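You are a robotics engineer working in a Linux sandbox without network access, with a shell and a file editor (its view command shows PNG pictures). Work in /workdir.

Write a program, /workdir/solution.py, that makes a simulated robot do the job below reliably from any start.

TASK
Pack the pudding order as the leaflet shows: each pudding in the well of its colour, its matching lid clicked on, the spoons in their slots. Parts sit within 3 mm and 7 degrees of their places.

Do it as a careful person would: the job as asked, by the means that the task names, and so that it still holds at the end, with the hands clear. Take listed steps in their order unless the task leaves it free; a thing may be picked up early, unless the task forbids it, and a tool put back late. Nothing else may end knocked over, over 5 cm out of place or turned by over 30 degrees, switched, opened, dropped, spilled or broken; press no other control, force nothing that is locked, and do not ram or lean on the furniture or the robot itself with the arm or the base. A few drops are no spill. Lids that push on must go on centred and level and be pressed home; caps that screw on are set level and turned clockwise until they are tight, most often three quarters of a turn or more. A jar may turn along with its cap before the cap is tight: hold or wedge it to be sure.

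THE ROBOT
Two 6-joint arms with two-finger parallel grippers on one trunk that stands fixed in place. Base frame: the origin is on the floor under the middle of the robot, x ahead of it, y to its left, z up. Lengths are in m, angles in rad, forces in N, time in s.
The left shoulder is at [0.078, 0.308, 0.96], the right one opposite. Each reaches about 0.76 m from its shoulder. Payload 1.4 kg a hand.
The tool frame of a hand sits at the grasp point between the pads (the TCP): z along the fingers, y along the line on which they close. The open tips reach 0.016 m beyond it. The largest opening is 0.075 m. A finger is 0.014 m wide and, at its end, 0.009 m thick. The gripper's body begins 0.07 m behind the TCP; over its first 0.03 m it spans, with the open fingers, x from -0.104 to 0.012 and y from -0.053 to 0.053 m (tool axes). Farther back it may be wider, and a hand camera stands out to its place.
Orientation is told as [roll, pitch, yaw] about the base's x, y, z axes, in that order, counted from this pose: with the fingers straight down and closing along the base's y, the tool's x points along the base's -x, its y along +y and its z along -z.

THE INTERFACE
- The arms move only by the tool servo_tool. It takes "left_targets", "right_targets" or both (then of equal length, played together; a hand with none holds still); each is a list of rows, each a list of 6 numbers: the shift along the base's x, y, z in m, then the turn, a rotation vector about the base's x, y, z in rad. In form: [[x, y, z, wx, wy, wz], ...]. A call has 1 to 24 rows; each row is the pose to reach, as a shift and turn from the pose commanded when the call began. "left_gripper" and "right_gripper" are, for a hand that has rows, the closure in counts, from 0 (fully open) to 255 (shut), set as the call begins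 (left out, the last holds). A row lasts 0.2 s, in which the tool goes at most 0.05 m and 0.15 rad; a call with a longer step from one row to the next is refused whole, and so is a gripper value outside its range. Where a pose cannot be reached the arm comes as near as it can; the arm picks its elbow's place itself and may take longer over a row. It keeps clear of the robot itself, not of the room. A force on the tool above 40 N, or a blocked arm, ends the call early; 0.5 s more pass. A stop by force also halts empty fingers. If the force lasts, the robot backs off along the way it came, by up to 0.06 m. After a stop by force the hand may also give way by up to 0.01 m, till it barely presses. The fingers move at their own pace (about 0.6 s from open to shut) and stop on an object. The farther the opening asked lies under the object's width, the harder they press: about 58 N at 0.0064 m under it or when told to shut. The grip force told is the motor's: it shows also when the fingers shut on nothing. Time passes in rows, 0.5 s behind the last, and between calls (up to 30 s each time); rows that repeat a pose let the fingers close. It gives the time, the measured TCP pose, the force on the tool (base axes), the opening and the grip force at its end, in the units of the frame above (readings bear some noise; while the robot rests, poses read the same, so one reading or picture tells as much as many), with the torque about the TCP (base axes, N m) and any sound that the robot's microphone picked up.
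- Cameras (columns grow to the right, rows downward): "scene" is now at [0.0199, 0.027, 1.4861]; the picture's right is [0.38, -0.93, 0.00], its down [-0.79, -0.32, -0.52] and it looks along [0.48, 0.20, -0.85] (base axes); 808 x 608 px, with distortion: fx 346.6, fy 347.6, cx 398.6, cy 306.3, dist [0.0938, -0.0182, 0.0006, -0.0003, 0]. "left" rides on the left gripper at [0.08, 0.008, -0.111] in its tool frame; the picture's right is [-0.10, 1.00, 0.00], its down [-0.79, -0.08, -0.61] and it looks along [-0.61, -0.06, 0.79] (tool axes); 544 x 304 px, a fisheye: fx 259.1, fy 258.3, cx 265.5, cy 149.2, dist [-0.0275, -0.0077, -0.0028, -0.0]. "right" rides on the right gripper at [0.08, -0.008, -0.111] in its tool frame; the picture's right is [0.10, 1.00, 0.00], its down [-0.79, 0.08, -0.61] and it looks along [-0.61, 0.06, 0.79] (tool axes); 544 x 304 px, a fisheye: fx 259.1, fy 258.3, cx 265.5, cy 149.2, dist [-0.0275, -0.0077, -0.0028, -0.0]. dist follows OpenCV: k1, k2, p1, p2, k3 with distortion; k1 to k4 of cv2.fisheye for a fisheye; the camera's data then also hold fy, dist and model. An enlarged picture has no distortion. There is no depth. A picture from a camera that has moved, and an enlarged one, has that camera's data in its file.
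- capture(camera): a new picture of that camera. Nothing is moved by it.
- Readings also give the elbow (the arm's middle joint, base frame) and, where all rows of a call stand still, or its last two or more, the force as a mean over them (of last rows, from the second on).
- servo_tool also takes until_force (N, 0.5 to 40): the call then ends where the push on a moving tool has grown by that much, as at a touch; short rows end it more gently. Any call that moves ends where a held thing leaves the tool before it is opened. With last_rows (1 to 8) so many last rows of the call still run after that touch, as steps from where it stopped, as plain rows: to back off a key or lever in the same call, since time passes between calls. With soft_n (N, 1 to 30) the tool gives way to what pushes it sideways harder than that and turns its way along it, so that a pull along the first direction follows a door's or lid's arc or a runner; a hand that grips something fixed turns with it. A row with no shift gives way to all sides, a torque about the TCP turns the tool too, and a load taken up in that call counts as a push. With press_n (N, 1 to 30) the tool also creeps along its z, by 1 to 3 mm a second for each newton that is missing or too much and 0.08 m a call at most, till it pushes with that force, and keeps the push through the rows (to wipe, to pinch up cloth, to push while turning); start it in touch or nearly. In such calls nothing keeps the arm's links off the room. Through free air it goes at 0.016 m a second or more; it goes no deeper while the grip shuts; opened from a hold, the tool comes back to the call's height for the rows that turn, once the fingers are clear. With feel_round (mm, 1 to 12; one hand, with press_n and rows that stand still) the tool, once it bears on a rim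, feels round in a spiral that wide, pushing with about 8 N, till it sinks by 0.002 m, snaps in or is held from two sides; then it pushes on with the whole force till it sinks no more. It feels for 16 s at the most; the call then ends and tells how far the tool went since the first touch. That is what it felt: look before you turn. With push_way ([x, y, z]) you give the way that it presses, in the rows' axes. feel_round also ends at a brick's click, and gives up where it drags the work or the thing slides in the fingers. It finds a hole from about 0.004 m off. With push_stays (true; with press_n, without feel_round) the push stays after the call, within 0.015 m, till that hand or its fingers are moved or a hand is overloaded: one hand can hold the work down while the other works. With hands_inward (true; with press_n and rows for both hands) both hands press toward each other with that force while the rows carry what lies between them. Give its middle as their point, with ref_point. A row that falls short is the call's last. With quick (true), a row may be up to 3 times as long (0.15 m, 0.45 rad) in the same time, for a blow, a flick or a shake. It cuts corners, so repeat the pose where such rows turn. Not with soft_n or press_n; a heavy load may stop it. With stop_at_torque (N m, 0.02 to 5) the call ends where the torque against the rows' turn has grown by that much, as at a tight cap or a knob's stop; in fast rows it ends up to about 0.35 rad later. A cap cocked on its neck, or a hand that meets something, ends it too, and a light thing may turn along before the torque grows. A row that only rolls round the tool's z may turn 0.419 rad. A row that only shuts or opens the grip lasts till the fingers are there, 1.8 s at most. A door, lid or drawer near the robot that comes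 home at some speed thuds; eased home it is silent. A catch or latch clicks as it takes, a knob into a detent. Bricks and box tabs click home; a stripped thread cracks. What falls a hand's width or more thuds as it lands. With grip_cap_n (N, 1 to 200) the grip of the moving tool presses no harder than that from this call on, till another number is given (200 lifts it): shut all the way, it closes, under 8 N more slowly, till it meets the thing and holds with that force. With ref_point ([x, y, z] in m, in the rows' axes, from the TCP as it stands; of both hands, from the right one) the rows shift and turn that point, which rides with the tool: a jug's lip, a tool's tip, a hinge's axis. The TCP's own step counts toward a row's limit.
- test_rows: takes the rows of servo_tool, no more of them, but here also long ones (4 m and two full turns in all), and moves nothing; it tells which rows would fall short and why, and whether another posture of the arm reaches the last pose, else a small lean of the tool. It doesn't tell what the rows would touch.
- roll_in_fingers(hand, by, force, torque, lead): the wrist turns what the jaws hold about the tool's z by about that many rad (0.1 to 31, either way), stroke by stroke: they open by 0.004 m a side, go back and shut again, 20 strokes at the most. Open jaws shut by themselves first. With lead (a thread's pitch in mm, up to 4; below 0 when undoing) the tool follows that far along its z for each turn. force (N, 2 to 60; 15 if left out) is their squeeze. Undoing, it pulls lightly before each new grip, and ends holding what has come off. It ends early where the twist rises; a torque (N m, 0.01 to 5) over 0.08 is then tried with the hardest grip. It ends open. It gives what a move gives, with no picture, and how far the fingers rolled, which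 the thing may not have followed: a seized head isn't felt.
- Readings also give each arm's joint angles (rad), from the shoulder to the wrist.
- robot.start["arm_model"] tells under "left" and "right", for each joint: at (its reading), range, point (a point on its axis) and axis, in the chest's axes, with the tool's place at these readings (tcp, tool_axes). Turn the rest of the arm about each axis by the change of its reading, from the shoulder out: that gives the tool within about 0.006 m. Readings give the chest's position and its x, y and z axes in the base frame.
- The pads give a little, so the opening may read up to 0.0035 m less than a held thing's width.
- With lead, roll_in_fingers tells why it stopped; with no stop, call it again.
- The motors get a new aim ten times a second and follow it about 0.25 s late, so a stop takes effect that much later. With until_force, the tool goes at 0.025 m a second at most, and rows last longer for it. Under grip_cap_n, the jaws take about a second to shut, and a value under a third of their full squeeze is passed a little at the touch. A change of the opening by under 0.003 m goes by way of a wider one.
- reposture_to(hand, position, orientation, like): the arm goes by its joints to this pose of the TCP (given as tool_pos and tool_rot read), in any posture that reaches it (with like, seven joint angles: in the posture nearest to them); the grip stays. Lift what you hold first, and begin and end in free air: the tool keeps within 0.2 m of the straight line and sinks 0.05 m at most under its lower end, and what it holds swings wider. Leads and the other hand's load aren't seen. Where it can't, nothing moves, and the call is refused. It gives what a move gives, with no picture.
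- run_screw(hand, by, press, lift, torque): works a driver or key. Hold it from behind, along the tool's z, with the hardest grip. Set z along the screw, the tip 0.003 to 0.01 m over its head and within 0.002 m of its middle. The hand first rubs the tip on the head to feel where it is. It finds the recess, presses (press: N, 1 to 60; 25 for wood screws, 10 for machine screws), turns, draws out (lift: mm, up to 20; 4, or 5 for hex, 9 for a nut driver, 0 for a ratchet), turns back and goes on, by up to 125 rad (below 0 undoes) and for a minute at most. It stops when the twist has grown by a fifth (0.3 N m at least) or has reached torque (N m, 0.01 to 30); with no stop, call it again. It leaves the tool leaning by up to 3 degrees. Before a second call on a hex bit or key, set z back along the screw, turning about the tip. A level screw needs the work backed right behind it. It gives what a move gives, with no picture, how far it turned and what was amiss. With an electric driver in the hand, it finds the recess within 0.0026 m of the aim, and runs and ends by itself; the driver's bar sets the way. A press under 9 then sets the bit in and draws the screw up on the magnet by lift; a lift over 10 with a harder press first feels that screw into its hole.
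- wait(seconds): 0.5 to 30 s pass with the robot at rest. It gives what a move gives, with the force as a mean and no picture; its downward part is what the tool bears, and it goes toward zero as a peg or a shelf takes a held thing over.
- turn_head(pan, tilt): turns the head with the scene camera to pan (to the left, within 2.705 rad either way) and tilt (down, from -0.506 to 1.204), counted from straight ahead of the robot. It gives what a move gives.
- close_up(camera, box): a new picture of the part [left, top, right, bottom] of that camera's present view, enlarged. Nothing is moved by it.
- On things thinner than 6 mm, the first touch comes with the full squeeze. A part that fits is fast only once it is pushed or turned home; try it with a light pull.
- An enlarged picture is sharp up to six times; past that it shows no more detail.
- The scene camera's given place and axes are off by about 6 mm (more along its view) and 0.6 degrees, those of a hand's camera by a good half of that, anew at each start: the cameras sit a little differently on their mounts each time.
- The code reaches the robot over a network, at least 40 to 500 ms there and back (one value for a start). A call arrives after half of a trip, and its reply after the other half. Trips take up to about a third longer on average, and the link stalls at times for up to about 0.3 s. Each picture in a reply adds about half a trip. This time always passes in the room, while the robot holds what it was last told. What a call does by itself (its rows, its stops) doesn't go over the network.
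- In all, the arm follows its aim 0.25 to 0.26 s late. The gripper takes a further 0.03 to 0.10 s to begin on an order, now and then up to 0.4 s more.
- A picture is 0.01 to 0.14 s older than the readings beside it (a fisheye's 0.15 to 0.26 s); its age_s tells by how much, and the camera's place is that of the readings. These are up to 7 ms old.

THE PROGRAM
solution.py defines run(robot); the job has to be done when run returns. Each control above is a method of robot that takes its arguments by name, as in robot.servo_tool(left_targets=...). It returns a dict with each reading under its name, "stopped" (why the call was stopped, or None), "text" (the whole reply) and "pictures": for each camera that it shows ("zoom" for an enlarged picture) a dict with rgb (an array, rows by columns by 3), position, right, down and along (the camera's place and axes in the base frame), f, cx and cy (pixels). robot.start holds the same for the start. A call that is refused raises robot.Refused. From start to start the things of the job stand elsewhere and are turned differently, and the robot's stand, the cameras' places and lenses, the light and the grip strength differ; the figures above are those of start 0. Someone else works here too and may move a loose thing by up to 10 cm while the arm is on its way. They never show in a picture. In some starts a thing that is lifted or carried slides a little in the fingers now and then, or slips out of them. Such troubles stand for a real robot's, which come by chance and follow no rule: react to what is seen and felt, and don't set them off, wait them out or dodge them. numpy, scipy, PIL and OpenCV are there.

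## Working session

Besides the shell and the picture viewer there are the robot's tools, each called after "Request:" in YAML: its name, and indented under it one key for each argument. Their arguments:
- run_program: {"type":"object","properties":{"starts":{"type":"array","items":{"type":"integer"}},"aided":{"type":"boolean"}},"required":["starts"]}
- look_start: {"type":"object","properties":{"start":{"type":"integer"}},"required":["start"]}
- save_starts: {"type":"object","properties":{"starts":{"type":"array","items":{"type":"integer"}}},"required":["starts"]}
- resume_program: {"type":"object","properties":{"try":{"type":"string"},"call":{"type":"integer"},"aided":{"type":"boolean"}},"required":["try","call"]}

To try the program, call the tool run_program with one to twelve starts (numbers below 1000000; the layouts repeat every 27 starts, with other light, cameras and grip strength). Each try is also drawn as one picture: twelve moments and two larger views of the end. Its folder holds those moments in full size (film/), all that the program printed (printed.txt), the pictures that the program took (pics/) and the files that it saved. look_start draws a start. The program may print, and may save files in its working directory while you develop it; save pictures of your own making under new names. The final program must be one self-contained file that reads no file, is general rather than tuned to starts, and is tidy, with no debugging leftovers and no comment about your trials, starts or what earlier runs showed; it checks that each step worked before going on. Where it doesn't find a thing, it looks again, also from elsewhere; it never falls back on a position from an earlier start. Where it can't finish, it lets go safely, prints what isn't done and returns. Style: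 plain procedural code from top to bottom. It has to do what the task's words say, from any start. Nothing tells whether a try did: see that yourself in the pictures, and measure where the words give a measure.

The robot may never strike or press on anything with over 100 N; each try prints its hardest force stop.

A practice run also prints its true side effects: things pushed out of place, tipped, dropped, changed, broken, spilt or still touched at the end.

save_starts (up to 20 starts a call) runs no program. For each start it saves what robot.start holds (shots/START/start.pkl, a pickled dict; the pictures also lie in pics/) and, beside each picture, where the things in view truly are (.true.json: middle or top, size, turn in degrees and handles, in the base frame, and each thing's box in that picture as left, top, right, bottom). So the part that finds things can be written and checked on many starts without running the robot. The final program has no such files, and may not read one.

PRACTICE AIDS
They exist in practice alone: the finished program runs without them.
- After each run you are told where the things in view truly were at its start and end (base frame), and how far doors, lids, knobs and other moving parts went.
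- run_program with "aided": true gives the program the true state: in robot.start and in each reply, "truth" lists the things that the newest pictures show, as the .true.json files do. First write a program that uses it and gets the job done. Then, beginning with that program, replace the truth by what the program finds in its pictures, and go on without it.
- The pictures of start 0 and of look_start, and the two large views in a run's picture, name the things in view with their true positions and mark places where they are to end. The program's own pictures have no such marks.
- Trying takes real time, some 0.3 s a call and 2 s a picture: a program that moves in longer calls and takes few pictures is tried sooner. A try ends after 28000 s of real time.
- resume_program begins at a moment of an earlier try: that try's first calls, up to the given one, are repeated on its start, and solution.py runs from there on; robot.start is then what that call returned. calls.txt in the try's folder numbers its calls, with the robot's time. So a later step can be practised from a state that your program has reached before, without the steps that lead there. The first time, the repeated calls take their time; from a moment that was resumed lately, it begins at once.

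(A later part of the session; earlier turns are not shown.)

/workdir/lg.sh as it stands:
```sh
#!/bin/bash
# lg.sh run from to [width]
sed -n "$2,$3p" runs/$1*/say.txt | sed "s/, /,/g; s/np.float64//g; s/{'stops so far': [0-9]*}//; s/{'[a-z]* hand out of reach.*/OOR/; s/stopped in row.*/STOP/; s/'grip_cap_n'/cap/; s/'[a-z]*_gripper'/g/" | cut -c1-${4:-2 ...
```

Request:
run_program:
  starts: [93,120,147,95,46,47,90,99,82,87,81,83]

```text
start 93: the program ran to its end; ended at 630 s after 341 calls; force stops 0; side effects: none; picture: runs/023_start93/film.png
truly, at the start (base frame, m): matcha pudding middle [0.553, 0.28, 0.778], turned 136.0 degrees; mango pudding middle [0.658, -0.041, 0.778], turned 36.0 degrees; berry pudding middle [0.764, 0.29, 0.778], turned -155.0 degrees; cocoa pudding middle [0.581, -0.107, 0.778], turned -2.0 degrees; birch spoon middle [0.785, 0.134, 0.795], turned -135.0 degrees; birch spoon middle [0.742, 0.092, 0.795], turned -135.0 degrees; birch spoon middle [0.488, -0.163, 0.795], turned -135.0 degrees; birch spoon middle [0.445, -0.205, 0.795], turned -135.0 degrees; green pudding lid middle [0.504, -0.216, 0.755], turned -45.0 degrees; yellow pudding lid middle [0.357, -0.163, 0.755], turned -40.0 degrees; pink pudding lid middle [0.424, -0.05, 0.755], turned -31.0 degrees; brown pudding lid middle [0.272, -0.088, 0.755], turned -135.0 degrees; pulp carrier middle [0.523, 0.057, 0.764], turned -135.0 degrees; pudding board middle [0.562, 0.018, 0.758], turned -135.0 degrees
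truly, at the end (base frame, m): matcha pudding middle [0.576, 0.072, 0.782], turned 115.0 degrees; mango pudding middle [0.511, 0.007, 0.782], turned 2.0 degrees; berry pudding middle [0.514, 0.134, 0.782], turned 171.0 degrees; cocoa pudding middle [0.449, 0.069, 0.782], turned 67.0 degrees; birch spoon middle [0.545, -0.049, 0.799], turned -135.0 degrees; birch spoon middle [0.629, 0.038, 0.799], turned -134.0 degrees; birch spoon middle [0.6, 0.009, 0.799], turned -135.0 degrees; birch spoon middle [0.572, -0.019, 0.799], turned -135.0 degrees; green pudding lid middle [0.576, 0.072, 0.812], turned 26.0 degrees; yellow pudding lid middle [0.511, 0.007, 0.812], turned -16.0 degrees; pink pudding lid middle [0.514, 0.134, 0.812], turned 53.0 degrees; brown pudding lid middle [0.449, 0.069, 0.812], turned -105.0 degrees
The order is packed.

start 120: the program ran to its end; ended at 794 s after 389 calls; force stops 0; side effects: none; picture: runs/023_start120/film.png
truly, at the start (base frame, m): matcha pudding middle [0.553, 0.28, 0.778], turned 136.0 degrees; mango pudding middle [0.658, -0.041, 0.778], turned 36.0 degrees; berry pudding middle [0.764, 0.29, 0.778], turned -155.0 degrees; cocoa pudding middle [0.581, -0.107, 0.778], turned -2.0 degrees; birch spoon middle [0.785, 0.134, 0.795], turned -135.0 degrees; birch spoon middle [0.742, 0.092, 0.795], turned -135.0 degrees; birch spoon middle [0.488, -0.163, 0.795], turned -135.0 degrees; birch spoon middle [0.445, -0.205, 0.795], turned -135.0 degrees; green pudding lid middle [0.504, -0.216, 0.755], turned -45.0 degrees; yellow pudding lid middle [0.357, -0.163, 0.755], turned -40.0 degrees; pink pudding lid middle [0.424, -0.05, 0.755], turned -31.0 degrees; brown pudding lid middle [0.272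, -0.088, 0.755], turned -135.0 degrees; pulp carrier middle [0.523, 0.057, 0.764], turned -135.0 degrees; pudding board middle [0.562, 0.018, 0.758], turned -135.0 degrees; slim battery pack middle [0.516, -0.346, 1.353], turned -135.0 degrees; slim battery pack middle [0.555, -0.308, 1.353], turned -135.0 degrees
truly, at the end (base frame, m): matcha pudding middle [0.575, 0.071, 0.782], turned 113.0 degrees; mango pudding middle [0.51, 0.006, 0.782], turned 1.0 degrees; berry pudding middle [0.514, 0.133, 0.782], turned 171.0 degrees; cocoa pudding middle [0.449, 0.068, 0.782], turned 6.0 degrees; birch spoon middle [0.545, -0.047, 0.799], turned -134.0 degrees; birch spoon middle [0.629, 0.038, 0.799], turned -135.0 degrees; birch spoon middle [0.601, 0.009, 0.799], turned -135.0 degrees; birch spoon middle [0.573, -0.02, 0.799], turned -135.0 degrees; green pudding lid middle [0.575, 0.071, 0.812], turned 27.0 degrees; yellow pudding lid middle [0.51, 0.006, 0.812], turned -16.0 degrees; pink pudding lid middle [0.514, 0.133, 0.812], turned 54.0 degrees; brown pudding lid middle [0.449, 0.068, 0.812], turned -104.0 degrees
The order is packed.

start 147: the program ran to its end; ended at 1261 s after 565 calls; force stops 0; side effects: none; picture: runs/023_start147/film.png
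truly, at the start (base frame, m): matcha pudding middle [0.553, 0.28, 0.778], turned 136.0 degrees; mango pudding middle [0.658, -0.041, 0.778], turned 36.0 degrees; berry pudding middle [0.764, 0.29, 0.778], turned -155.0 degrees; cocoa pudding middle [0.581, -0.107, 0.778], turned -2.0 degrees; birch spoon middle [0.785, 0.134, 0.795], turned -135.0 degrees; birch spoon middle [0.488, -0.163, 0.795], turned -135.0 degrees; birch spoon middle [0.445, -0.205, 0.795], turned -135.0 degrees; green pudding lid middle [0.504, -0.216, 0.755], turned -45.0 degrees; yellow pudding lid middle [0.357, -0.163, 0.755], turned -40.0 degrees; pink pudding lid middle [0.424, -0.05, 0.755], turned -31.0 degrees; brown pudding lid middle [0.272, -0.088, 0.755], turned -135.0 degrees; pulp carrier middle [0.523, 0.057, 0.764], turned -135.0 degrees; pudding board middle [0.562, 0.018, 0.758], turned -135.0 degrees
truly, at the end (base frame, m): matcha pudding middle [0.575, 0.071, 0.782], turned 113.0 degrees; mango pudding middle [0.51, 0.005, 0.782], turned 0.0 degrees; berry pudding middle [0.514, 0.133, 0.782], turned 170.0 degrees; cocoa pudding middle [0.448, 0.067, 0.782], turned 8.0 degrees; birch spoon middle [0.562, -0.075, 0.749], turned -56.0 degrees; birch spoon middle [0.629, 0.037, 0.799], turned -134.0 degrees; birch spoon middle [0.601, 0.009, 0.799], turned -134.0 degrees; birch spoon middle [0.543, -0.048, 0.799], turned -134.0 degrees; green pudding lid middle [0.575, 0.071, 0.812], turned 26.0 degrees; yellow pudding lid middle [0.51, 0.005, 0.812], turned -16.0 degrees; pink pudding lid middle [0.514, 0.133, 0.812], turned 54.0 degrees; brown pudding lid middle [0.448, 0.067, 0.812], turned -105.0 degrees
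spoon 3 - it is not where it was seen
spoon 3 - it is not where it was seen
spoon 3 - it is not where it was seen
spoon 3 - the fingers did not close on it
Not packed: spoon 3

start 95: the program ran to its end; ended at 596 s after 301 calls; force stops 0; side effects: none; picture: runs/023_start95/film.png
truly, at the start (base frame, m): matcha pudding middle [0.478, 0.123, 0.778], turned -78.0 degrees; mango pudding middle [0.71, -0.103, 0.778], turned -108.0 degrees; berry pudding middle [0.783, 0.062, 0.778], turned -107.0 degrees; cocoa pudding middle [0.617, 0.205, 0.778], turned 133.0 degrees; birch spoon middle [0.714, -0.007, 0.795], turned -135.0 degrees; birch spoon middle [0.672, -0.049, 0.795], turned -135.0 degrees; birch spoon middle [0.417, -0.304, 0.795], turned -135.0 degrees; birch spoon middle [0.375, -0.346, 0.795], turned -135.0 degrees; green pudding lid middle [0.286, -0.355, 0.755], turned 176.0 degrees; yellow pudding lid middle [0.53, 0.031, 0.755], turned -127.0 degrees; pink pudding lid middle [0.543, -0.278, 0.755], turned -39.0 degrees; brown pudding lid middle [0.202, -0.23, 0.755], turned -135.0 degrees; pulp carrier middle [0.453, -0.085, 0.764], turned -135.0 degrees; pudding board middle [0.491, -0.124, 0.758], turned -135.0 degrees
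truly, at the end (base frame, m): matcha pudding middle [0.506, -0.069, 0.782], turned -96.0 degrees; mango pudding middle [0.441, -0.135, 0.782], turned -117.0 degrees; berry pudding middle [0.783, 0.062, 0.778], turned -107.0 degrees; cocoa pudding middle [0.378, -0.073, 0.782], turned 93.0 degrees; birch spoon middle [0.474, -0.189, 0.799], turned -134.0 degrees; birch spoon middle [0.503, -0.16, 0.799], turned -135.0 degrees; birch spoon middle [0.529, -0.131, 0.799], turned -135.0 degrees; birch spoon middle [0.558, -0.102, 0.799], turned -135.0 degrees; green pudding lid middle [0.506, -0.069, 0.812], turned -172.0 degrees; yellow pudding lid middle [0.441, -0.135, 0.812], turned -169.0 degrees; pink pudding lid middle [0.543, -0.278, 0.755], turned -39.0 degrees; brown pudding lid middle [0.378, -0.073, 0.812], turned -34.0 degrees
cup berry - it is out of reach
cup berry - it is out of reach
cup berry - it is out of reach
cup berry - it is out of reach
cup berry - it is out of reach
Not packed: cup berry, lid berry

start 46: the program ran to its end; ended at 726 s after 325 calls; force stops 0; side effects: none; picture: runs/023_start46/film.png
truly, at the start (base frame, m): matcha pudding middle [0.613, 0.073, 0.778], turned -2.0 degrees; mango pudding middle [0.701, -0.073, 0.778], turned 117.0 degrees; berry pudding middle [0.574, 0.206, 0.778], turned -17.0 degrees; cocoa pudding middle [0.538, -0.21, 0.778], turned -42.0 degrees; birch spoon middle [0.672, 0.021, 0.795], turned -135.0 degrees; birch spoon middle [0.417, -0.233, 0.795], turned -135.0 degrees; birch spoon middle [0.375, -0.276, 0.795], turned -135.0 degrees; green pudding lid middle [0.301, -0.071, 0.755], turned 97.0 degrees; yellow pudding lid middle [0.353, -0.163, 0.755], turned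 177.0 degrees; pink pudding lid middle [0.466, -0.26, 0.755], turned 36.0 degrees; brown pudding lid middle [0.328, -0.339, 0.755], turned 41.0 degrees; pulp carrier middle [0.453, -0.014, 0.764], turned -135.0 degrees; pudding board middle [0.491, -0.053, 0.758], turned -135.0 degrees; pudding order leaflet middle [0.742, -0.331, 0.873], turned -128.0 degrees
truly, at the end (base frame, m): matcha pudding middle [0.505, 0.001, 0.782], turned -12.0 degrees; mango pudding middle [0.44, -0.064, 0.782], turned 115.0 degrees; berry pudding middle [0.444, 0.063, 0.782], turned -39.0 degrees; cocoa pudding middle [0.378, -0.003, 0.782], turned -8.0 degrees; birch spoon middle [0.529, -0.061, 0.799], turned -135.0 degrees; birch spoon middle [0.559, -0.033, 0.799], turned -134.0 degrees; birch spoon middle [0.502, -0.089, 0.799], turned -134.0 degrees; birch spoon middle [0.474, -0.118, 0.799], turned -134.0 degrees; green pudding lid middle [0.505, 0.001, 0.812], turned 130.0 degrees; yellow pudding lid middle [0.44, -0.064, 0.812], turned -115.0 degrees; pink pudding lid middle [0.444, 0.063, 0.812], turned 75.0 degrees; brown pudding lid middle [0.378, -0.003, 0.812], turned 139.0 degrees
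lid matcha - the fingers did not close on it
The order is packed.

start 47: the program ran to its end; ended at 704 s after 334 calls; force stops 0; side effects: none; picture: runs/023_start47/film.png
truly, at the start (base frame, m): matcha pudding middle [0.494, 0.12, 0.778], turned -67.0 degrees; mango pudding middle [0.759, 0.021, 0.778], turned 119.0 degrees; berry pudding middle [0.666, -0.085, 0.778], turned -3.0 degrees; cocoa pudding middle [0.557, 0.202, 0.778], turned 106.0 degrees; birch spoon middle [0.679, 0.028, 0.795], turned -135.0 degrees; birch spoon middle [0.636, -0.014, 0.795], turned -135.0 degrees; birch spoon middle [0.382, -0.269, 0.795], turned -135.0 degrees; birch spoon middle [0.339, -0.311, 0.795], turned -135.0 degrees; green pudding lid middle [0.281, -0.263, 0.755], turned 55.0 degrees; yellow pudding lid middle [0.454, -0.249, 0.755], turned -56.0 degrees; pink pudding lid middle [0.559, -0.147, 0.755], turned 120.0 degrees; brown pudding lid middle [0.368, -0.206, 0.755], turned 120.0 degrees; pulp carrier middle [0.417, -0.049, 0.764], turned -135.0 degrees; pudding board middle [0.456, -0.088, 0.758], turned -135.0 degrees; slim battery pack middle [0.449, -0.414, 1.353], turned -135.0 degrees; slim battery pack middle [0.41, -0.453, 1.353], turned -135.0 degrees
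truly, at the end (base frame, m): matcha pudding middle [0.468, -0.035, 0.782], turned -84.0 degrees; mango pudding middle [0.404, -0.099, 0.782], turned 166.0 degrees; berry pudding middle [0.408, 0.028, 0.782], turned -10.0 degrees; cocoa pudding middle [0.342, -0.037, 0.782], turned 67.0 degrees; birch spoon middle [0.437, -0.154, 0.799], turned -135.0 degrees; birch spoon middle [0.467, -0.126, 0.799], turned -135.0 degrees; birch spoon middle [0.522, -0.069, 0.799], turned -135.0 degrees; birch spoon middle [0.494, -0.097, 0.799], turned -135.0 degrees; green pudding lid middle [0.468, -0.035, 0.812], turned 105.0 degrees; yellow pudding lid middle [0.404, -0.099, 0.812], turned 42.0 degrees; pink pudding lid middle [0.408, 0.028, 0.812], turned -168.0 degrees; brown pudding lid middle [0.342, -0.037, 0.812], turned -172.0 degrees
lid cocoa - the fingers did not close on it
The order is packed.

start 90: the program ran to its end; ended at 620 s after 298 calls; force stops 0; side effects: none; picture: runs/023_start90/film.png
truly, at the start (base frame, m): matcha pudding middle [0.599, 0.218, 0.778], turned 109.0 degrees; mango pudding middle [0.605, 0.062, 0.778], turned 80.0 degrees; berry pudding middle [0.442, 0.122, 0.778], turned -109.0 degrees; cocoa pudding middle [0.67, -0.086, 0.778], turned -114.0 degrees; birch spoon middle [0.643, -0.007, 0.795], turned -135.0 degrees; birch spoon middle [0.601, -0.049, 0.795], turned -135.0 degrees; birch spoon middle [0.346, -0.304, 0.795], turned -135.0 degrees; birch spoon middle [0.304, -0.346, 0.795], turned -135.0 degrees; green pudding lid middle [0.246, -0.277, 0.755], turned 144.0 degrees; yellow pudding lid middle [0.481, -0.238, 0.755], turned -110.0 degrees; pink pudding lid middle [0.245, -0.403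, 0.755], turned -152.0 degrees; brown pudding lid middle [0.36, -0.424, 0.755], turned 63.0 degrees; pulp carrier middle [0.382, -0.085, 0.764], turned -135.0 degrees; pudding board middle [0.421, -0.124, 0.758], turned -135.0 degrees; pudding order leaflet middle [0.669, -0.349, 0.873], turned -137.0 degrees; rental dock case middle [0.598, -0.301, 1.328], turned -135.0 degrees
truly, at the end (base frame, m): matcha pudding middle [0.435, -0.07, 0.782], turned 72.0 degrees; mango pudding middle [0.37, -0.135, 0.782], turned 50.0 degrees; berry pudding middle [0.372, -0.008, 0.782], turned -129.0 degrees; cocoa pudding middle [0.307, -0.073, 0.782], turned -90.0 degrees; birch spoon middle [0.43, -0.159, 0.799], turned -135.0 degrees; birch spoon middle [0.403, -0.189, 0.799], turned -135.0 degrees; birch spoon middle [0.46, -0.132, 0.799], turned -134.0 degrees; birch spoon middle [0.487, -0.104, 0.799], turned -135.0 degrees; green pudding lid middle [0.435, -0.07, 0.812], turned 170.0 degrees; yellow pudding lid middle [0.37, -0.135, 0.812], turned -150.0 degrees; pink pudding lid middle [0.372, -0.008, 0.812], turned -5.0 degrees; brown pudding lid middle [0.307, -0.073, 0.812], turned 175.0 degrees
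The order is packed.

start 99: the program ran to its end; ended at 626 s after 337 calls; force stops 0; side effects: none; picture: runs/023_start99/film.png
truly, at the start (base frame, m): matcha pudding middle [0.499, 0.161, 0.778], turned 96.0 degrees; mango pudding middle [0.653, -0.078, 0.778], turned 168.0 degrees; berry pudding middle [0.755, 0.191, 0.778], turned -41.0 degrees; cocoa pudding middle [0.622, 0.226, 0.778], turned -152.0 degrees; birch spoon middle [0.714, 0.064, 0.795], turned -135.0 degrees; birch spoon middle [0.672, 0.021, 0.795], turned -135.0 degrees; birch spoon middle [0.417, -0.233, 0.795], turned -135.0 degrees; birch spoon middle [0.375, -0.276, 0.795], turned -135.0 degrees; green pudding lid middle [0.358, -0.129, 0.755], turned -102.0 degrees; yellow pudding lid middle [0.265, -0.095, 0.755], turned -135.0 degrees; pink pudding lid middle [0.548, -0.179, 0.755], turned 107.0 degrees; brown pudding lid middle [0.294, -0.351, 0.755], turned 94.0 degrees; pulp carrier middle [0.453, -0.014, 0.764], turned -135.0 degrees; pudding board middle [0.491, -0.053, 0.758], turned -135.0 degrees
truly, at the end (base frame, m): matcha pudding middle [0.504, 0.0, 0.782], turned 63.0 degrees; mango pudding middle [0.44, -0.064, 0.782], turned 134.0 degrees; berry pudding middle [0.441, 0.063, 0.782], turned -62.0 degrees; cocoa pudding middle [0.378, -0.003, 0.782], turned 172.0 degrees; birch spoon middle [0.53, -0.061, 0.799], turned -133.0 degrees; birch spoon middle [0.559, -0.032, 0.799], turned -134.0 degrees; birch spoon middle [0.501, -0.088, 0.799], turned -135.0 degrees; birch spoon middle [0.472, -0.117, 0.799], turned -135.0 degrees; green pudding lid middle [0.504, 0.0, 0.812], turned -143.0 degrees; yellow pudding lid middle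 [0.44, -0.064, 0.812], turned -116.0 degrees; pink pudding lid middle [0.441, 0.063, 0.812], turned 137.0 degrees; brown pudding lid middle [0.378, -0.003, 0.812], turned 179.0 degrees
The order is packed.

start 82: the program ran to its end; ended at 643 s after 328 calls; force stops 0; side effects: none; picture: runs/023_start82/film.png
truly, at the start (base frame, m): matcha pudding middle [0.522, 0.15, 0.778], turned -52.0 degrees; mango pudding middle [0.645, 0.146, 0.778], turned 149.0 degrees; berry pudding middle [0.564, 0.287, 0.778], turned -152.0 degrees; cocoa pudding middle [0.675, -0.103, 0.778], turned -43.0 degrees; birch spoon middle [0.679, 0.028, 0.795], turned -135.0 degrees; birch spoon middle [0.636, -0.014, 0.795], turned -135.0 degrees; birch spoon middle [0.382, -0.269, 0.795], turned -135.0 degrees; birch spoon middle [0.339, -0.311, 0.795], turned -135.0 degrees; green pudding lid middle [0.251, -0.319, 0.755], turned -64.0 degrees; yellow pudding lid middle [0.281, -0.156, 0.755], turned 123.0 degrees; pink pudding lid middle [0.485, -0.279, 0.755], turned 64.0 degrees; brown pudding lid middle [0.342, -0.235, 0.755], turned 49.0 degrees; pulp carrier middle [0.417, -0.049, 0.764], turned -135.0 degrees; pudding board middle [0.456, -0.088, 0.758], turned -135.0 degrees; pudding order leaflet middle [0.684, -0.379, 0.873], turned -125.0 degrees; slim battery pack middle [0.449, -0.414, 1.353], turned -135.0 degrees
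truly, at the end (base frame, m): matcha pudding middle [0.47, -0.036, 0.782], turned -79.0 degrees; mango pudding middle [0.404, -0.099, 0.782], turned 114.0 degrees; berry pudding middle [0.408, 0.027, 0.782], turned 171.0 degrees; cocoa pudding middle [0.341, -0.037, 0.782], turned -19.0 degrees; birch spoon middle [0.437, -0.154, 0.799], turned -134.0 degrees; birch spoon middle [0.467, -0.125, 0.799], turned -135.0 degrees; birch spoon middle [0.523, -0.069, 0.799], turned -135.0 degrees; birch spoon middle [0.495, -0.097, 0.799], turned -135.0 degrees; green pudding lid middle [0.47, -0.036, 0.812], turned 97.0 degrees; yellow pudding lid middle [0.404, -0.099, 0.812], turned 138.0 degrees; pink pudding lid middle [0.408, 0.027, 0.812], turned 120.0 degrees; brown pudding lid middle [0.341, -0.037, 0.812], turned 140.0 degrees
cup matcha - it is not where it was seen
The order is packed.

start 87: the program ran to its end; ended at 627 s after 314 calls; force stops 0; side effects: none; picture: runs/023_start87/film.png
truly, at the start (base frame, m): matcha pudding middle [0.534, 0.073, 0.778], turned 136.0 degrees; mango pudding middle [0.643, 0.255, 0.778], turned -44.0 degrees; berry pudding middle [0.692, 0.071, 0.778], turned -115.0 degrees; cocoa pudding middle [0.522, 0.174, 0.778], turned 6.0 degrees; birch spoon middle [0.714, -0.007, 0.795], turned -135.0 degrees; birch spoon middle [0.672, -0.049, 0.795], turned -135.0 degrees; birch spoon middle [0.417, -0.304, 0.795], turned -135.0 degrees; birch spoon middle [0.375, -0.346, 0.795], turned -135.0 degrees; green pudding lid middle [0.426, -0.419, 0.755], turned -112.0 degrees; yellow pudding lid middle [0.523, -0.281, 0.755], turned 128.0 degrees; pink pudding lid middle [0.366, -0.269, 0.755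], turned -23.0 degrees; brown pudding lid middle [0.202, -0.23, 0.755], turned -135.0 degrees; pulp carrier middle [0.453, -0.085, 0.764], turned -135.0 degrees; pudding board middle [0.491, -0.124, 0.758], turned -135.0 degrees; pudding order leaflet middle [0.74, -0.343, 0.873], turned -136.0 degrees
truly, at the end (base frame, m): matcha pudding middle [0.505, -0.071, 0.782], turned 122.0 degrees; mango pudding middle [0.44, -0.136, 0.782], turned -89.0 degrees; berry pudding middle [0.444, -0.008, 0.782], turned -134.0 degrees; cocoa pudding middle [0.379, -0.073, 0.782], turned -29.0 degrees; birch spoon middle [0.472, -0.187, 0.799], turned -135.0 degrees; birch spoon middle [0.501, -0.161, 0.799], turned -135.0 degrees; birch spoon middle [0.531, -0.132, 0.799], turned -135.0 degrees; birch spoon middle [0.558, -0.102, 0.799], turned -135.0 degrees; green pudding lid middle [0.505, -0.071, 0.812], turned -111.0 degrees; yellow pudding lid middle [0.44, -0.136, 0.812], turned 90.0 degrees; pink pudding lid middle [0.444, -0.008, 0.812], turned 54.0 degrees; brown pudding lid middle [0.379, -0.073, 0.812], turned -5.0 degrees
The order is packed.

start 81: the program ran to its end; ended at 590 s after 289 calls; force stops 0; side effects: none; picture: runs/023_start81/film.png
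truly, at the start (base frame, m): matcha pudding middle [0.218, 0.398, 0.778], turned -42.0 degrees; mango pudding middle [0.431, 0.541, 0.778], turned 179.0 degrees; berry pudding middle [0.248, 0.527, 0.778], turned -15.0 degrees; cocoa pudding middle [0.523, 0.513, 0.778], turned -4.0 degrees; birch spoon middle [0.46, 0.45, 0.795], turned -90.0 degrees; birch spoon middle [0.46, 0.39, 0.795], turned -90.0 degrees; birch spoon middle [0.46, 0.03, 0.795], turned -90.0 degrees; birch spoon middle [0.46, -0.03, 0.795], turned -90.0 degrees; green pudding lid middle [0.539, 0.149, 0.755], turned -115.0 degrees; yellow pudding lid middle [0.533, -0.044, 0.755], turned -77.0 degrees; pink pudding lid middle [0.373, 0.061, 0.755], turned -130.0 degrees; brown pudding lid middle [0.33, -0.045, 0.755], turned -92.0 degrees
truly, at the end (base frame, m): matcha pudding middle [0.357, 0.254, 0.782], turned 172.0 degrees; mango pudding middle [0.357, 0.163, 0.782], turned 151.0 degrees; berry pudding middle [0.269, 0.254, 0.782], turned -137.0 degrees; cocoa pudding middle [0.269, 0.162, 0.782], turned -91.0 degrees; birch spoon middle [0.417, 0.188, 0.799], turned 90.0 degrees; birch spoon middle [0.419, 0.228, 0.799], turned 90.0 degrees; birch spoon middle [0.417, 0.148, 0.799], turned -90.0 degrees; birch spoon middle [0.419, 0.269, 0.799], turned -90.0 degrees; green pudding lid middle [0.357, 0.254, 0.812], turned -75.0 degrees; yellow pudding lid middle [0.357, 0.163, 0.812], turned -78.0 degrees; pink pudding lid middle [0.269, 0.254, 0.812], turned -88.0 degrees; brown pudding lid middle [0.269, 0.162, 0.812], turned -72.0 degrees; pulp carrier middle [0.332, 0.209, 0.764], turned -90.0 degrees; pudding board middle [0.385, 0.21, 0.758], turned -90.0 degrees
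The order is packed.

start 83: the program ran to its end; ended at 654 s after 316 calls; force stops 0; side effects: none; picture: runs/023_start83/film.png
truly, at the start (base frame, m): matcha pudding middle [0.639, 0.281, 0.778], turned -78.0 degrees; mango pudding middle [0.332, 0.265, 0.778], turned 60.0 degrees; berry pudding middle [0.403, 0.379, 0.778], turned -49.0 degrees; cocoa pudding middle [0.472, 0.177, 0.778], turned -117.0 degrees; birch spoon middle [0.56, 0.25, 0.795], turned -90.0 degrees; birch spoon middle [0.56, 0.19, 0.795], turned -90.0 degrees; birch spoon middle [0.56, -0.17, 0.795], turned -90.0 degrees; birch spoon middle [0.56, -0.23, 0.795], turned -90.0 degrees; green pudding lid middle [0.49, -0.181, 0.755], turned 175.0 degrees; yellow pudding lid middle [0.563, -0.329, 0.755], turned -118.0 degrees; pink pudding lid middle [0.612, 0.044, 0.755], turned -163.0 degrees; brown pudding lid middle [0.355, -0.27, 0.755], turned -90.0 degrees
truly, at the end (base frame, m): matcha pudding middle [0.457, 0.057, 0.782], turned -107.0 degrees; mango pudding middle [0.457, -0.035, 0.782], turned 57.0 degrees; berry pudding middle [0.369, 0.056, 0.782], turned -86.0 degrees; cocoa pudding middle [0.369, -0.034, 0.782], turned -133.0 degrees; birch spoon middle [0.518, 0.071, 0.799], turned -90.0 degrees; birch spoon middle [0.519, 0.031, 0.799], turned -90.0 degrees; birch spoon middle [0.519, -0.009, 0.799], turned -91.0 degrees; birch spoon middle [0.518, -0.05, 0.799], turned -90.0 degrees; green pudding lid middle [0.457, 0.057, 0.812], turned -173.0 degrees; yellow pudding lid middle [0.457, -0.035, 0.812], turned -95.0 degrees; pink pudding lid middle [0.369, 0.056, 0.812], turned -161.0 degrees; brown pudding lid middle [0.369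, -0.034, 0.812], turned -54.0 degrees
cup matcha - the left arm was stopped: stopped in row 9 (left hand): the held thing left the tool; the commanded pose is now the measured one
The order is packed.
```

```bash
cd /workdir; grep "RAISE\|PICK\|PUT\|FORGET\|SEAT\|HANDS" runs/023_start147/say.txt | cut -c1-170 | head -24; n=$(grep -n "FORGET spoon" runs/023_start147/say.txt | head -1| cut -d: -f1); ./lg.sh 023_start147 $((n-32)) $((n+2)) 210
```

```text
[11 47]  SEAT spoon:0 stand:1 [-0.0, 0.1, -0.0] 0.1 False
[14 56] PICK spoon:0 l 70 0.022 spin -44.7 cost 0.5 stand:1 [743.5, 101.3, 748.1] real 261
[27 96] PUT spoon:0 l 70 0.022 spin -44.5 cost 2.2 slot:0
[43 119]  SEAT spoon:0 slot:0 [1.0, -1.1, 0.2] 1.5 True
[47 129] PICK spoon:3 l 78 0.022 spin -27.9 cost 0.8 stand:0 [785.6, 144.3, 748.3] real 402
[63 170] PUT spoon:3 l 78 0.022 spin -27.5 cost 4.9 slot:3
[89 208]  SEAT spoon:3 slot:3 [0.7, 0.4, 0.3] 0.3 True
[97 238]  SEAT spoon:1 stand:2 [-0.5, 0.3, 0.8] 0.6 False
[101 248] PICK spoon:1 r 40 0.003 spin 45.5 cost 0.1 stand:2 [490.6, -155.7, 748.6] real 607
[109 276] PUT spoon:1 r 40 0.003 spin 45.5 cost 0.0 slot:1
[125 303]  SEAT spoon:1 slot:1 [0.7, 0.3, 0.1] 0.3 True
[129 313] FORGET spoon:3
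[129 313] HANDSEARCH [('spoon', 3)]
[156 367] PICK spoon:3 r 30 0.003 spin 45.4 cost 0.0 slot:3 [544.4, -40.5, 751.2] real 793
[160 375] FORGET spoon:3
[160 375] RAISE it is not where it was seen
[166 390] HANDSEARCH [('spoon', 3)]
[193 444] PICK spoon:3 r 40 0.003 spin 45.4 cost 0.0 slot:3 [544.3, -40.4, 751.2] real 924
[197 451] FORGET spoon:3
[197 451] RAISE it is not where it was seen
[203 467] HANDSEARCH [('spoon', 3)]
[234 532] PICK spoon:2 r 30 0.003 spin 45.7 cost 0.1 stand:3 [449.3, -199.0, 748.2] real 1067
[242 550] PUT spoon:2 r 30 0.003 spin 45.5 cost 0.0 slot:3
[286 651] RAISE it does not go into its place
[97 238] LOOK fit100 r None ok hand [3.1,-0.8,-3.4] [-3.7,0.6,1.3] bias [3.1,-0.8,-3.4] [-3.7,0.6,1.3]  fix [0.93] r/cuman=0.78 r/liber=0.95 r/sp0=1.00 r/sp3=0.32
[97 238]  SEAT spoon:1 stand:2 [-0.5,0.3,0.8] 0.6 False
[98 247]   servo r 21 cmd [-315.1,-506.4,20.8] [6.0,11.0,-110.0] miss [-0.6,0.3,-1.6] [-0.2,-0.0,0.3] F [0.8,0.4,-0.1] w 75.0 0.0   
[99 248]   servo r 2 cmd [-16.9,-5.0,0.8] [0.4,0.0,-4.0] miss [0.4,0.2,-0.5] [0.1,-0.2,0.1] F [0.7,-3.0,-0.5] w 75.0 0.0   
[101 248] SURVEY fit101 fits 1 carrier 0.93 [-0.0,-0.1] s/cumat=0.90 s/cuman=0.86 s/cucoc=0.89 s/cuber=0.95 s/limat=0.93 s/liman=0.92 s/licoc=0.91 s/liber=0.92 s/sp0=0.99 s/sp1=0.97 s/sp2=0.96 s/sp3=0.60 unconf
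[101 248] PICK spoon:1 r 40 0.003 spin 45.5 cost 0.1 stand:2 [490.6,-155.7,748.6] real 607
[102 263]   servo r 21 cmd [372.2,350.2,-59.0] [-12.7,-42.7,115.2] miss [-3.8,-0.8,1.4] [-0.0,0.3,-0.7] F [-1.9,-0.6,-0.3] w 25.4 0.0 {g: 170}  
[104 263] LOOK fit102 r spoon:1 ok hand [1.8,0.4,0.3] [0.5,0.4,0.3] bias [3.3,2.7,-7.1] [-2.6,1.6,0.6]  target [0.3,0.2,-0.4] [-0.4,0.2,0.3] fix [0.88,0.89] r/cuman=0.79 r/cucoc=0.86 r/limat=0.83 r/sp1=1.00 r/s
[105 268]   servo r 8 cmd [3.1,1.3,-45.7] [-0.9,-0.3,0.8] miss [4.1,2.4,0.4] [0.4,-0.2,0.6] F [-0.6,-0.8,1.2] w 25.4 0.0   
[106 270]   servo r 2 cmd [-3.4,-2.0,-1.9] [-0.2,0.1,-0.4] miss [0.4,-0.0,-1.3] [-0.0,0.2,0.3] F [0.7,0.8,0.1] w 25.4 0.2   
[106 270]  homed [-1.1,-0.5,0.8] in 1
[107 273]   servo r 1 cmd [0.0,0.0,0.0] [0.0,0.0,0.0] miss [-1.0,-1.0,-1.2] [-0.3,-0.1,-0.2] F [-0.6,-0.2,0.3] w 2.1 19.1 {cap: 18,g: 255}  
[108 275]   servo r 3 cmd [-0.1,-0.0,20.0] [-0.0,-0.0,-0.0] miss [0.0,0.6,-3.7] [0.0,0.2,0.1] F [0.1,0.3,-1.4] w 2.1 19.0   
[109 276]   servo r 4 cmd [-0.2,-0.7,35.3] [-0.0,-0.2,-0.1] miss [-2.2,0.3,-0.9] [-0.1,0.6,0.1] F [-1.3,-1.0,-2.3] w 2.1 18.8   
[109 276] PUT spoon:1 r 40 0.003 spin 45.5 cost 0.0 slot:1
[110 281]   servo r 16 cmd [111.2,174.0,5.7] [0.8,-0.0,-0.0] miss [2.6,-2.3,4.0] [0.1,-0.5,-0.2] F [-3.5,-1.3,0.7] w 2.1 19.2   
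[112 281] LOOK fit103 r slot:1 ok hand [-2.5,1.3,-0.9] [-0.3,0.2,0.1] bias [1.7,2.6,-9.0] [-3.5,1.2,0.5]  target [0.0,0.0,0.0] [0.0,0.0,0.0] inhand [-0.6,-0.1,0.1] [0.2,-0.4,0.5] fix [0.94,0.91] r/cuman=0.75 r/
[113 286]   servo r 3 cmd [-0.3,1.2,-17.7] [-0.2,0.4,0.6] miss [0.4,0.3,3.2] [0.3,-0.5,-0.3] F [-4.0,-2.6,-0.1] w 2.1 19.3   
[114 287]   servo r 2 cmd [-0.5,-0.3,-4.9] [-0.2,0.3,0.2] miss [0.1,0.4,2.0] [-0.1,-0.2,0.0] F [0.4,-1.0,0.4] w 2.1 19.1   
[114 287]  homed [-0.5,-0.4,-3.3] in 1
[116 287] LOOK fit106 r slot:1 ok hand [0.4,-0.4,-0.0] [0.1,-0.0,-0.1] bias [2.1,2.1,-9.0] [-3.4,1.2,0.4]  target [0.0,0.0,0.0] [0.0,0.0,0.0] inhand [0.2,0.2,-0.2] [0.0,0.1,0.3] fix [0.93,0.91] r/cuman=0.74 r/s
[117 294]   servo r 2 cmd [0.0,0.0,-11.0] [0.0,0.0,0.0] miss [-1.4,-0.9,-3.4] [-0.1,0.3,0.0] F [-6.5,-4.5,0.2] w 2.1 19.5   
[118 296]   servo r 2 cmd [0.0,0.0,-11.0] [0.0,0.0,0.0] miss [1.6,0.5,2.6] [0.1,-0.3,0.0] F [-1.8,-0.6,0.2] w 2.1 19.1   
[119 297]   servo r 2 cmd [0.0,0.4,-11.0] [0.0,0.0,0.0] miss [-1.3,-0.0,-1.6] [-0.1,0.3,-0.0] F [-4.7,-2.4,-0.2] w 2.1 18.9   
[120 298]   servo r 2 cmd [0.9,0.4,-11.0] [0.0,0.0,0.0] miss [0.7,0.5,8.2] [0.2,-0.4,0.1] F [-5.7,-4.0,1.9] w 2.1 19.2   
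[121 299]   servo r 1 cmd [0.0,0.0,5.8] [0.0,0.0,0.0] miss [0.5,-0.3,-4.9] [0.1,-0.1,0.0] F [-3.6,-1.8,0.5] w 2.1 19.0   
[122 301]   servo r 1 cmd [0.0,0.0,0.0] [0.0,0.0,0.0] miss [-0.4,-0.8,-0.8] [-0.3,0.2,-0.0] F [-1.2,-0.9,0.4] w 15.2 0.0 {cap: 200,g: 204}  
[123 303]   servo r 5 cmd [-0.3,-0.2,50.0] [0.0,-0.0,-0.0] miss [-2.1,-0.5,-12.1] [-0.5,1.0,0.2] F [0.2,0.5,-0.7] w 15.2 0.0   
[125 303] LOOK fit107 r spoon:1 ok hand [-0.5,0.0,-0.6] [-0.1,0.0,0.0] bias [1.5,2.0,-9.5] [-3.5,1.2,0.5]  target [0.4,0.3,0.1] [-0.1,0.4,-0.7] fix [0.91,0.91] r/cuman=0.88 r/sp0=0.97 r/sp1=0.90 r/sp3=0.50 s/cu
[125 303]  SEAT spoon:1 slot:1 [0.7,0.3,0.1] 0.3 True
[126 311]   servo r 21 cmd [-338.3,-405.2,51.9] [2.0,30.8,-90.3] miss [0.4,1.1,6.6] [-0.0,-0.9,0.1] F [0.0,0.0,-1.2] w 15.2 0.1   
[127 313]   servo r 7 cmd [-145.4,-119.8,13.5] [6.3,4.5,-29.1] miss [1.0,-0.5,-0.7] [-0.0,0.2,-0.2] F [0.3,-1.3,-0.8] w 15.2 0.2   
[129 313] FORGET spoon:3
[129 313]   seek spoon:3 scene 10 [(0.45,112),(0.24,114),(0.23,109),(0.18,110)] False
[129 313]   seek spoon:3 scene 10 [(0.45,122),(0.24,124),(0.23,119),(0.18,120)] False
```

```bash
cd /workdir; for s in 46 47; do n=$(grep -n "did not close" runs/023_start$s/say.txt | head -1| cut -d: -f1); ./lg.sh 023_start$s $((n-10)) $((n+2)) 200; echo; done; n=$(grep -n "left the tool" runs/023_start83/say.txt | head -1| cut -d: -f1); ./lg.sh 023_start83 $((n-5)) $((n+3)) 200
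```

```text
[234 522]   servo l 3 cmd [-39.4,11.2,7.2] [-1.5,0.6,9.0] miss [0.8,-0.6,-0.9] [-0.1,-0.1,0.3] F [1.5,0.4,0.0] w 65.3 0.1   
[236 522] SURVEY fit137 fits 1 carrier 0.94 [-0.1,-0.0] s/cumat=0.97 s/cuman=0.95 s/cucoc=0.91 s/cuber=0.95 s/limat=0.94 s/liman=0.90 s/licoc=0.93 s/liber=0.80 s/sp0=0.88 s/sp1=0.92 s/sp2=0.82 s/sp3=0
[236 522] PICK lid:matcha l 25 0.06 spin -102.8 cost 0.2 None [294.4,-71.9,747.8] real 1094
[237 533]   servo l 21 cmd [131.3,-386.3,-83.7] [4.0,-16.6,-121.6] miss [0.4,1.4,1.2] [-0.1,0.2,0.4] F [0.9,-2.7,0.5] w 75.2 0.1 {g: 0}  
[238 536]   servo l 11 cmd [57.6,-179.3,-37.7] [-6.4,-1.7,-55.8] miss [1.2,0.3,1.2] [0.2,-0.4,-0.2] F [-1.0,1.3,-0.3] w 75.2 0.2   
[239 536] LOOK fit138 l lid:matcha ok hand [1.9,1.4,-2.0] [0.6,-0.2,-0.0] bias [-8.8,6.7,-2.2] [0.9,1.5,3.6]  target [-0.1,-1.0,0.0] [-0.0,0.0,0.0] fix [0.74] l/limat=0.89 l/liman=1.00
[240 540]   servo l 9 cmd [-3.0,-4.6,-58.6] [-0.6,0.6,-0.2] miss [-0.1,-2.7,1.4] [-0.3,-0.1,-0.2] F [0.4,-0.1,1.1] w 75.2 0.0   
[241 541]   servo l 2 cmd [0.1,2.1,-2.7] [0.2,0.0,0.1] miss [-0.3,1.2,0.2] [0.1,0.1,0.0] F [0.0,0.8,0.0] w 75.2 0.1   
[241 541]  homed [0.3,-0.6,-0.9] in 1
[242 543]   servo l 1 cmd [0.0,0.0,0.0] [0.0,0.0,0.0] miss [-0.2,0.4,-1.6] [0.2,0.2,-0.1] F [-0.3,1.3,0.2] w 0.0 40.5 {cap: 200,g: 255}  
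[242 543] RAISE the fingers did not close on it
[243 544]   servo l 1 cmd [0.0,0.0,0.0] [0.0,0.0,0.0] miss [-6.5,0.3,1.1] [0.1,1.6,-0.2] F [-1.1,1.9,0.8] w 72.4 0.2 {cap: 200,g: 10}  
[244 546]   servo l 5 cmd [-0.2,0.1,50.2] [-0.0,0.0,-0.0] miss [2.4,0.0,-6.8] [0.0,-0.5,-0.1] F [3.0,-3.4,-1.6] w 72.4 0.1   

[276 589]   servo r 21 cmd [-223.1,-382.9,64.3] [0.8,3.8,-137.3] miss [1.6,2.0,4.5] [-1.1,-0.4,0.1] F [2.1,-1.3,-0.6] w 72.6 0.1   
[277 591]   servo r 6 cmd [-80.8,-37.3,13.3] [0.8,0.3,-28.2] miss [0.7,0.2,-0.7] [0.1,-0.2,0.4] F [1.1,0.0,-0.2] w 72.6 0.1   
[279 591] SURVEY fit160 fits 1 carrier 0.91 [0.0,-0.0] s/cumat=0.95 s/cucoc=0.92 s/cuber=0.96 s/limat=0.87 s/liman=0.87 s/licoc=0.93 s/liber=0.90 s/sp0=0.97 s/sp1=0.97 s/sp2=0.92 s/sp3=0.97 unconfirme
[279 591] PICK lid:cocoa r 18 0.06 spin 46.4 cost 0.5 None [372.6,-207.2,747.9] real 1282
[280 602]   servo r 20 cmd [271.0,302.3,-118.2] [-5.4,-15.4,120.6] miss [-2.8,-3.4,1.5] [-0.3,0.2,-0.7] F [-1.3,-0.8,1.6] w 74.7 0.1 {g: 0}  
[281 602] LOOK fit161 r lid:cocoa ok hand [1.2,0.7,1.5] [0.0,-0.3,0.3] bias [1.4,-7.3,-3.5] [-0.2,3.9,-2.3]  target [0.6,1.3,0.0] [-0.0,-0.0,-0.0] fix [0.8] r/licoc=0.95
[282 605]   servo r 9 cmd [4.2,4.9,-61.6] [0.3,0.7,0.5] miss [3.7,2.4,1.2] [-0.1,-0.3,0.1] F [-0.5,0.1,0.8] w 74.7 0.0   
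[283 606]   servo r 2 cmd [-3.0,-1.8,-2.5] [0.1,0.2,-0.1] miss [0.3,-0.5,0.3] [-0.2,-0.0,-0.0] F [-0.4,-0.4,0.1] w 74.7 0.1   
[283 606]  homed [-1.0,-0.0,-1.0] in 1
[284 607]   servo r 1 cmd [0.0,0.0,0.0] [0.0,0.0,0.0] miss [-1.0,0.4,-0.4] [0.4,0.3,0.3] F [-0.1,0.0,-0.7] w 0.4 45.0 {cap: 200,g: 255}  
[284 607] RAISE the fingers did not close on it
[285 608]   servo r 1 cmd [0.0,0.0,0.0] [0.0,0.0,0.0] miss [0.1,0.4,-0.3] [0.1,-0.1,-0.1] F [1.2,0.0,0.0] w 71.8 0.1 {cap: 200,g: 10}  
[286 610]   servo r 5 cmd [-0.8,-0.2,50.3] [0.0,0.0,-0.0] miss [-2.4,-0.9,-4.8] [-0.1,0.4,0.1] F [0.2,0.2,-0.3] w 71.8 0.1   

[148 326]  homed [0.0,0.7,-1.9] in 0
[149 328]   servo l 1 cmd [0.0,0.0,0.0] [0.0,0.0,0.0] miss [0.0,0.7,0.5] [0.1,-0.0,-0.1] F [0.7,-0.1,1.3] w 52.1 50.1 {cap: 200,g: 255}  
[150 329]   servo l 3 cmd [-0.0,0.0,22.0] [0.0,-0.0,-0.0] miss [-8.1,0.1,-18.8] [0.1,2.3,0.1] F [0.2,-0.1,-2.8] w 52.1 49.9   
[151 330]   servo l 3 cmd [8.1,-0.1,18.3] [-0.1,-2.3,-0.1] miss [0.1,-0.6,0.0] [0.3,-0.2,0.0] F [2.4,0.0,-2.1] w 52.1 49.5   
[151 330] PUT cup:matcha l 32 0.053 spin -16.8 cost 0.0 well:matcha
[152 333]   servo l 19 cmd [-185.3,-225.9,28.3] [-1.3,0.5,-14.5] miss [158.7,181.5,81.1] [0.4,-2.0,11.5] F [-4.9,1.8,-1.7] w 0.1 37.9  STOP
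[152 333] RAISE the left arm was stopped: STOP
[153 335]   wait 0.1 15.1 None
[155 335] LOOK fit123 l None FAIL hand [-0.0,-0.0,0.0] [0.0,-0.0,-0.0] bias [-0.9,-1.1,-2.8] [0.5,1.4,-0.3]  inhand [2.6,-0.9,-2.0] [0.4,0.2,-0.2] fix [0.0] l/cumat=0.27
```

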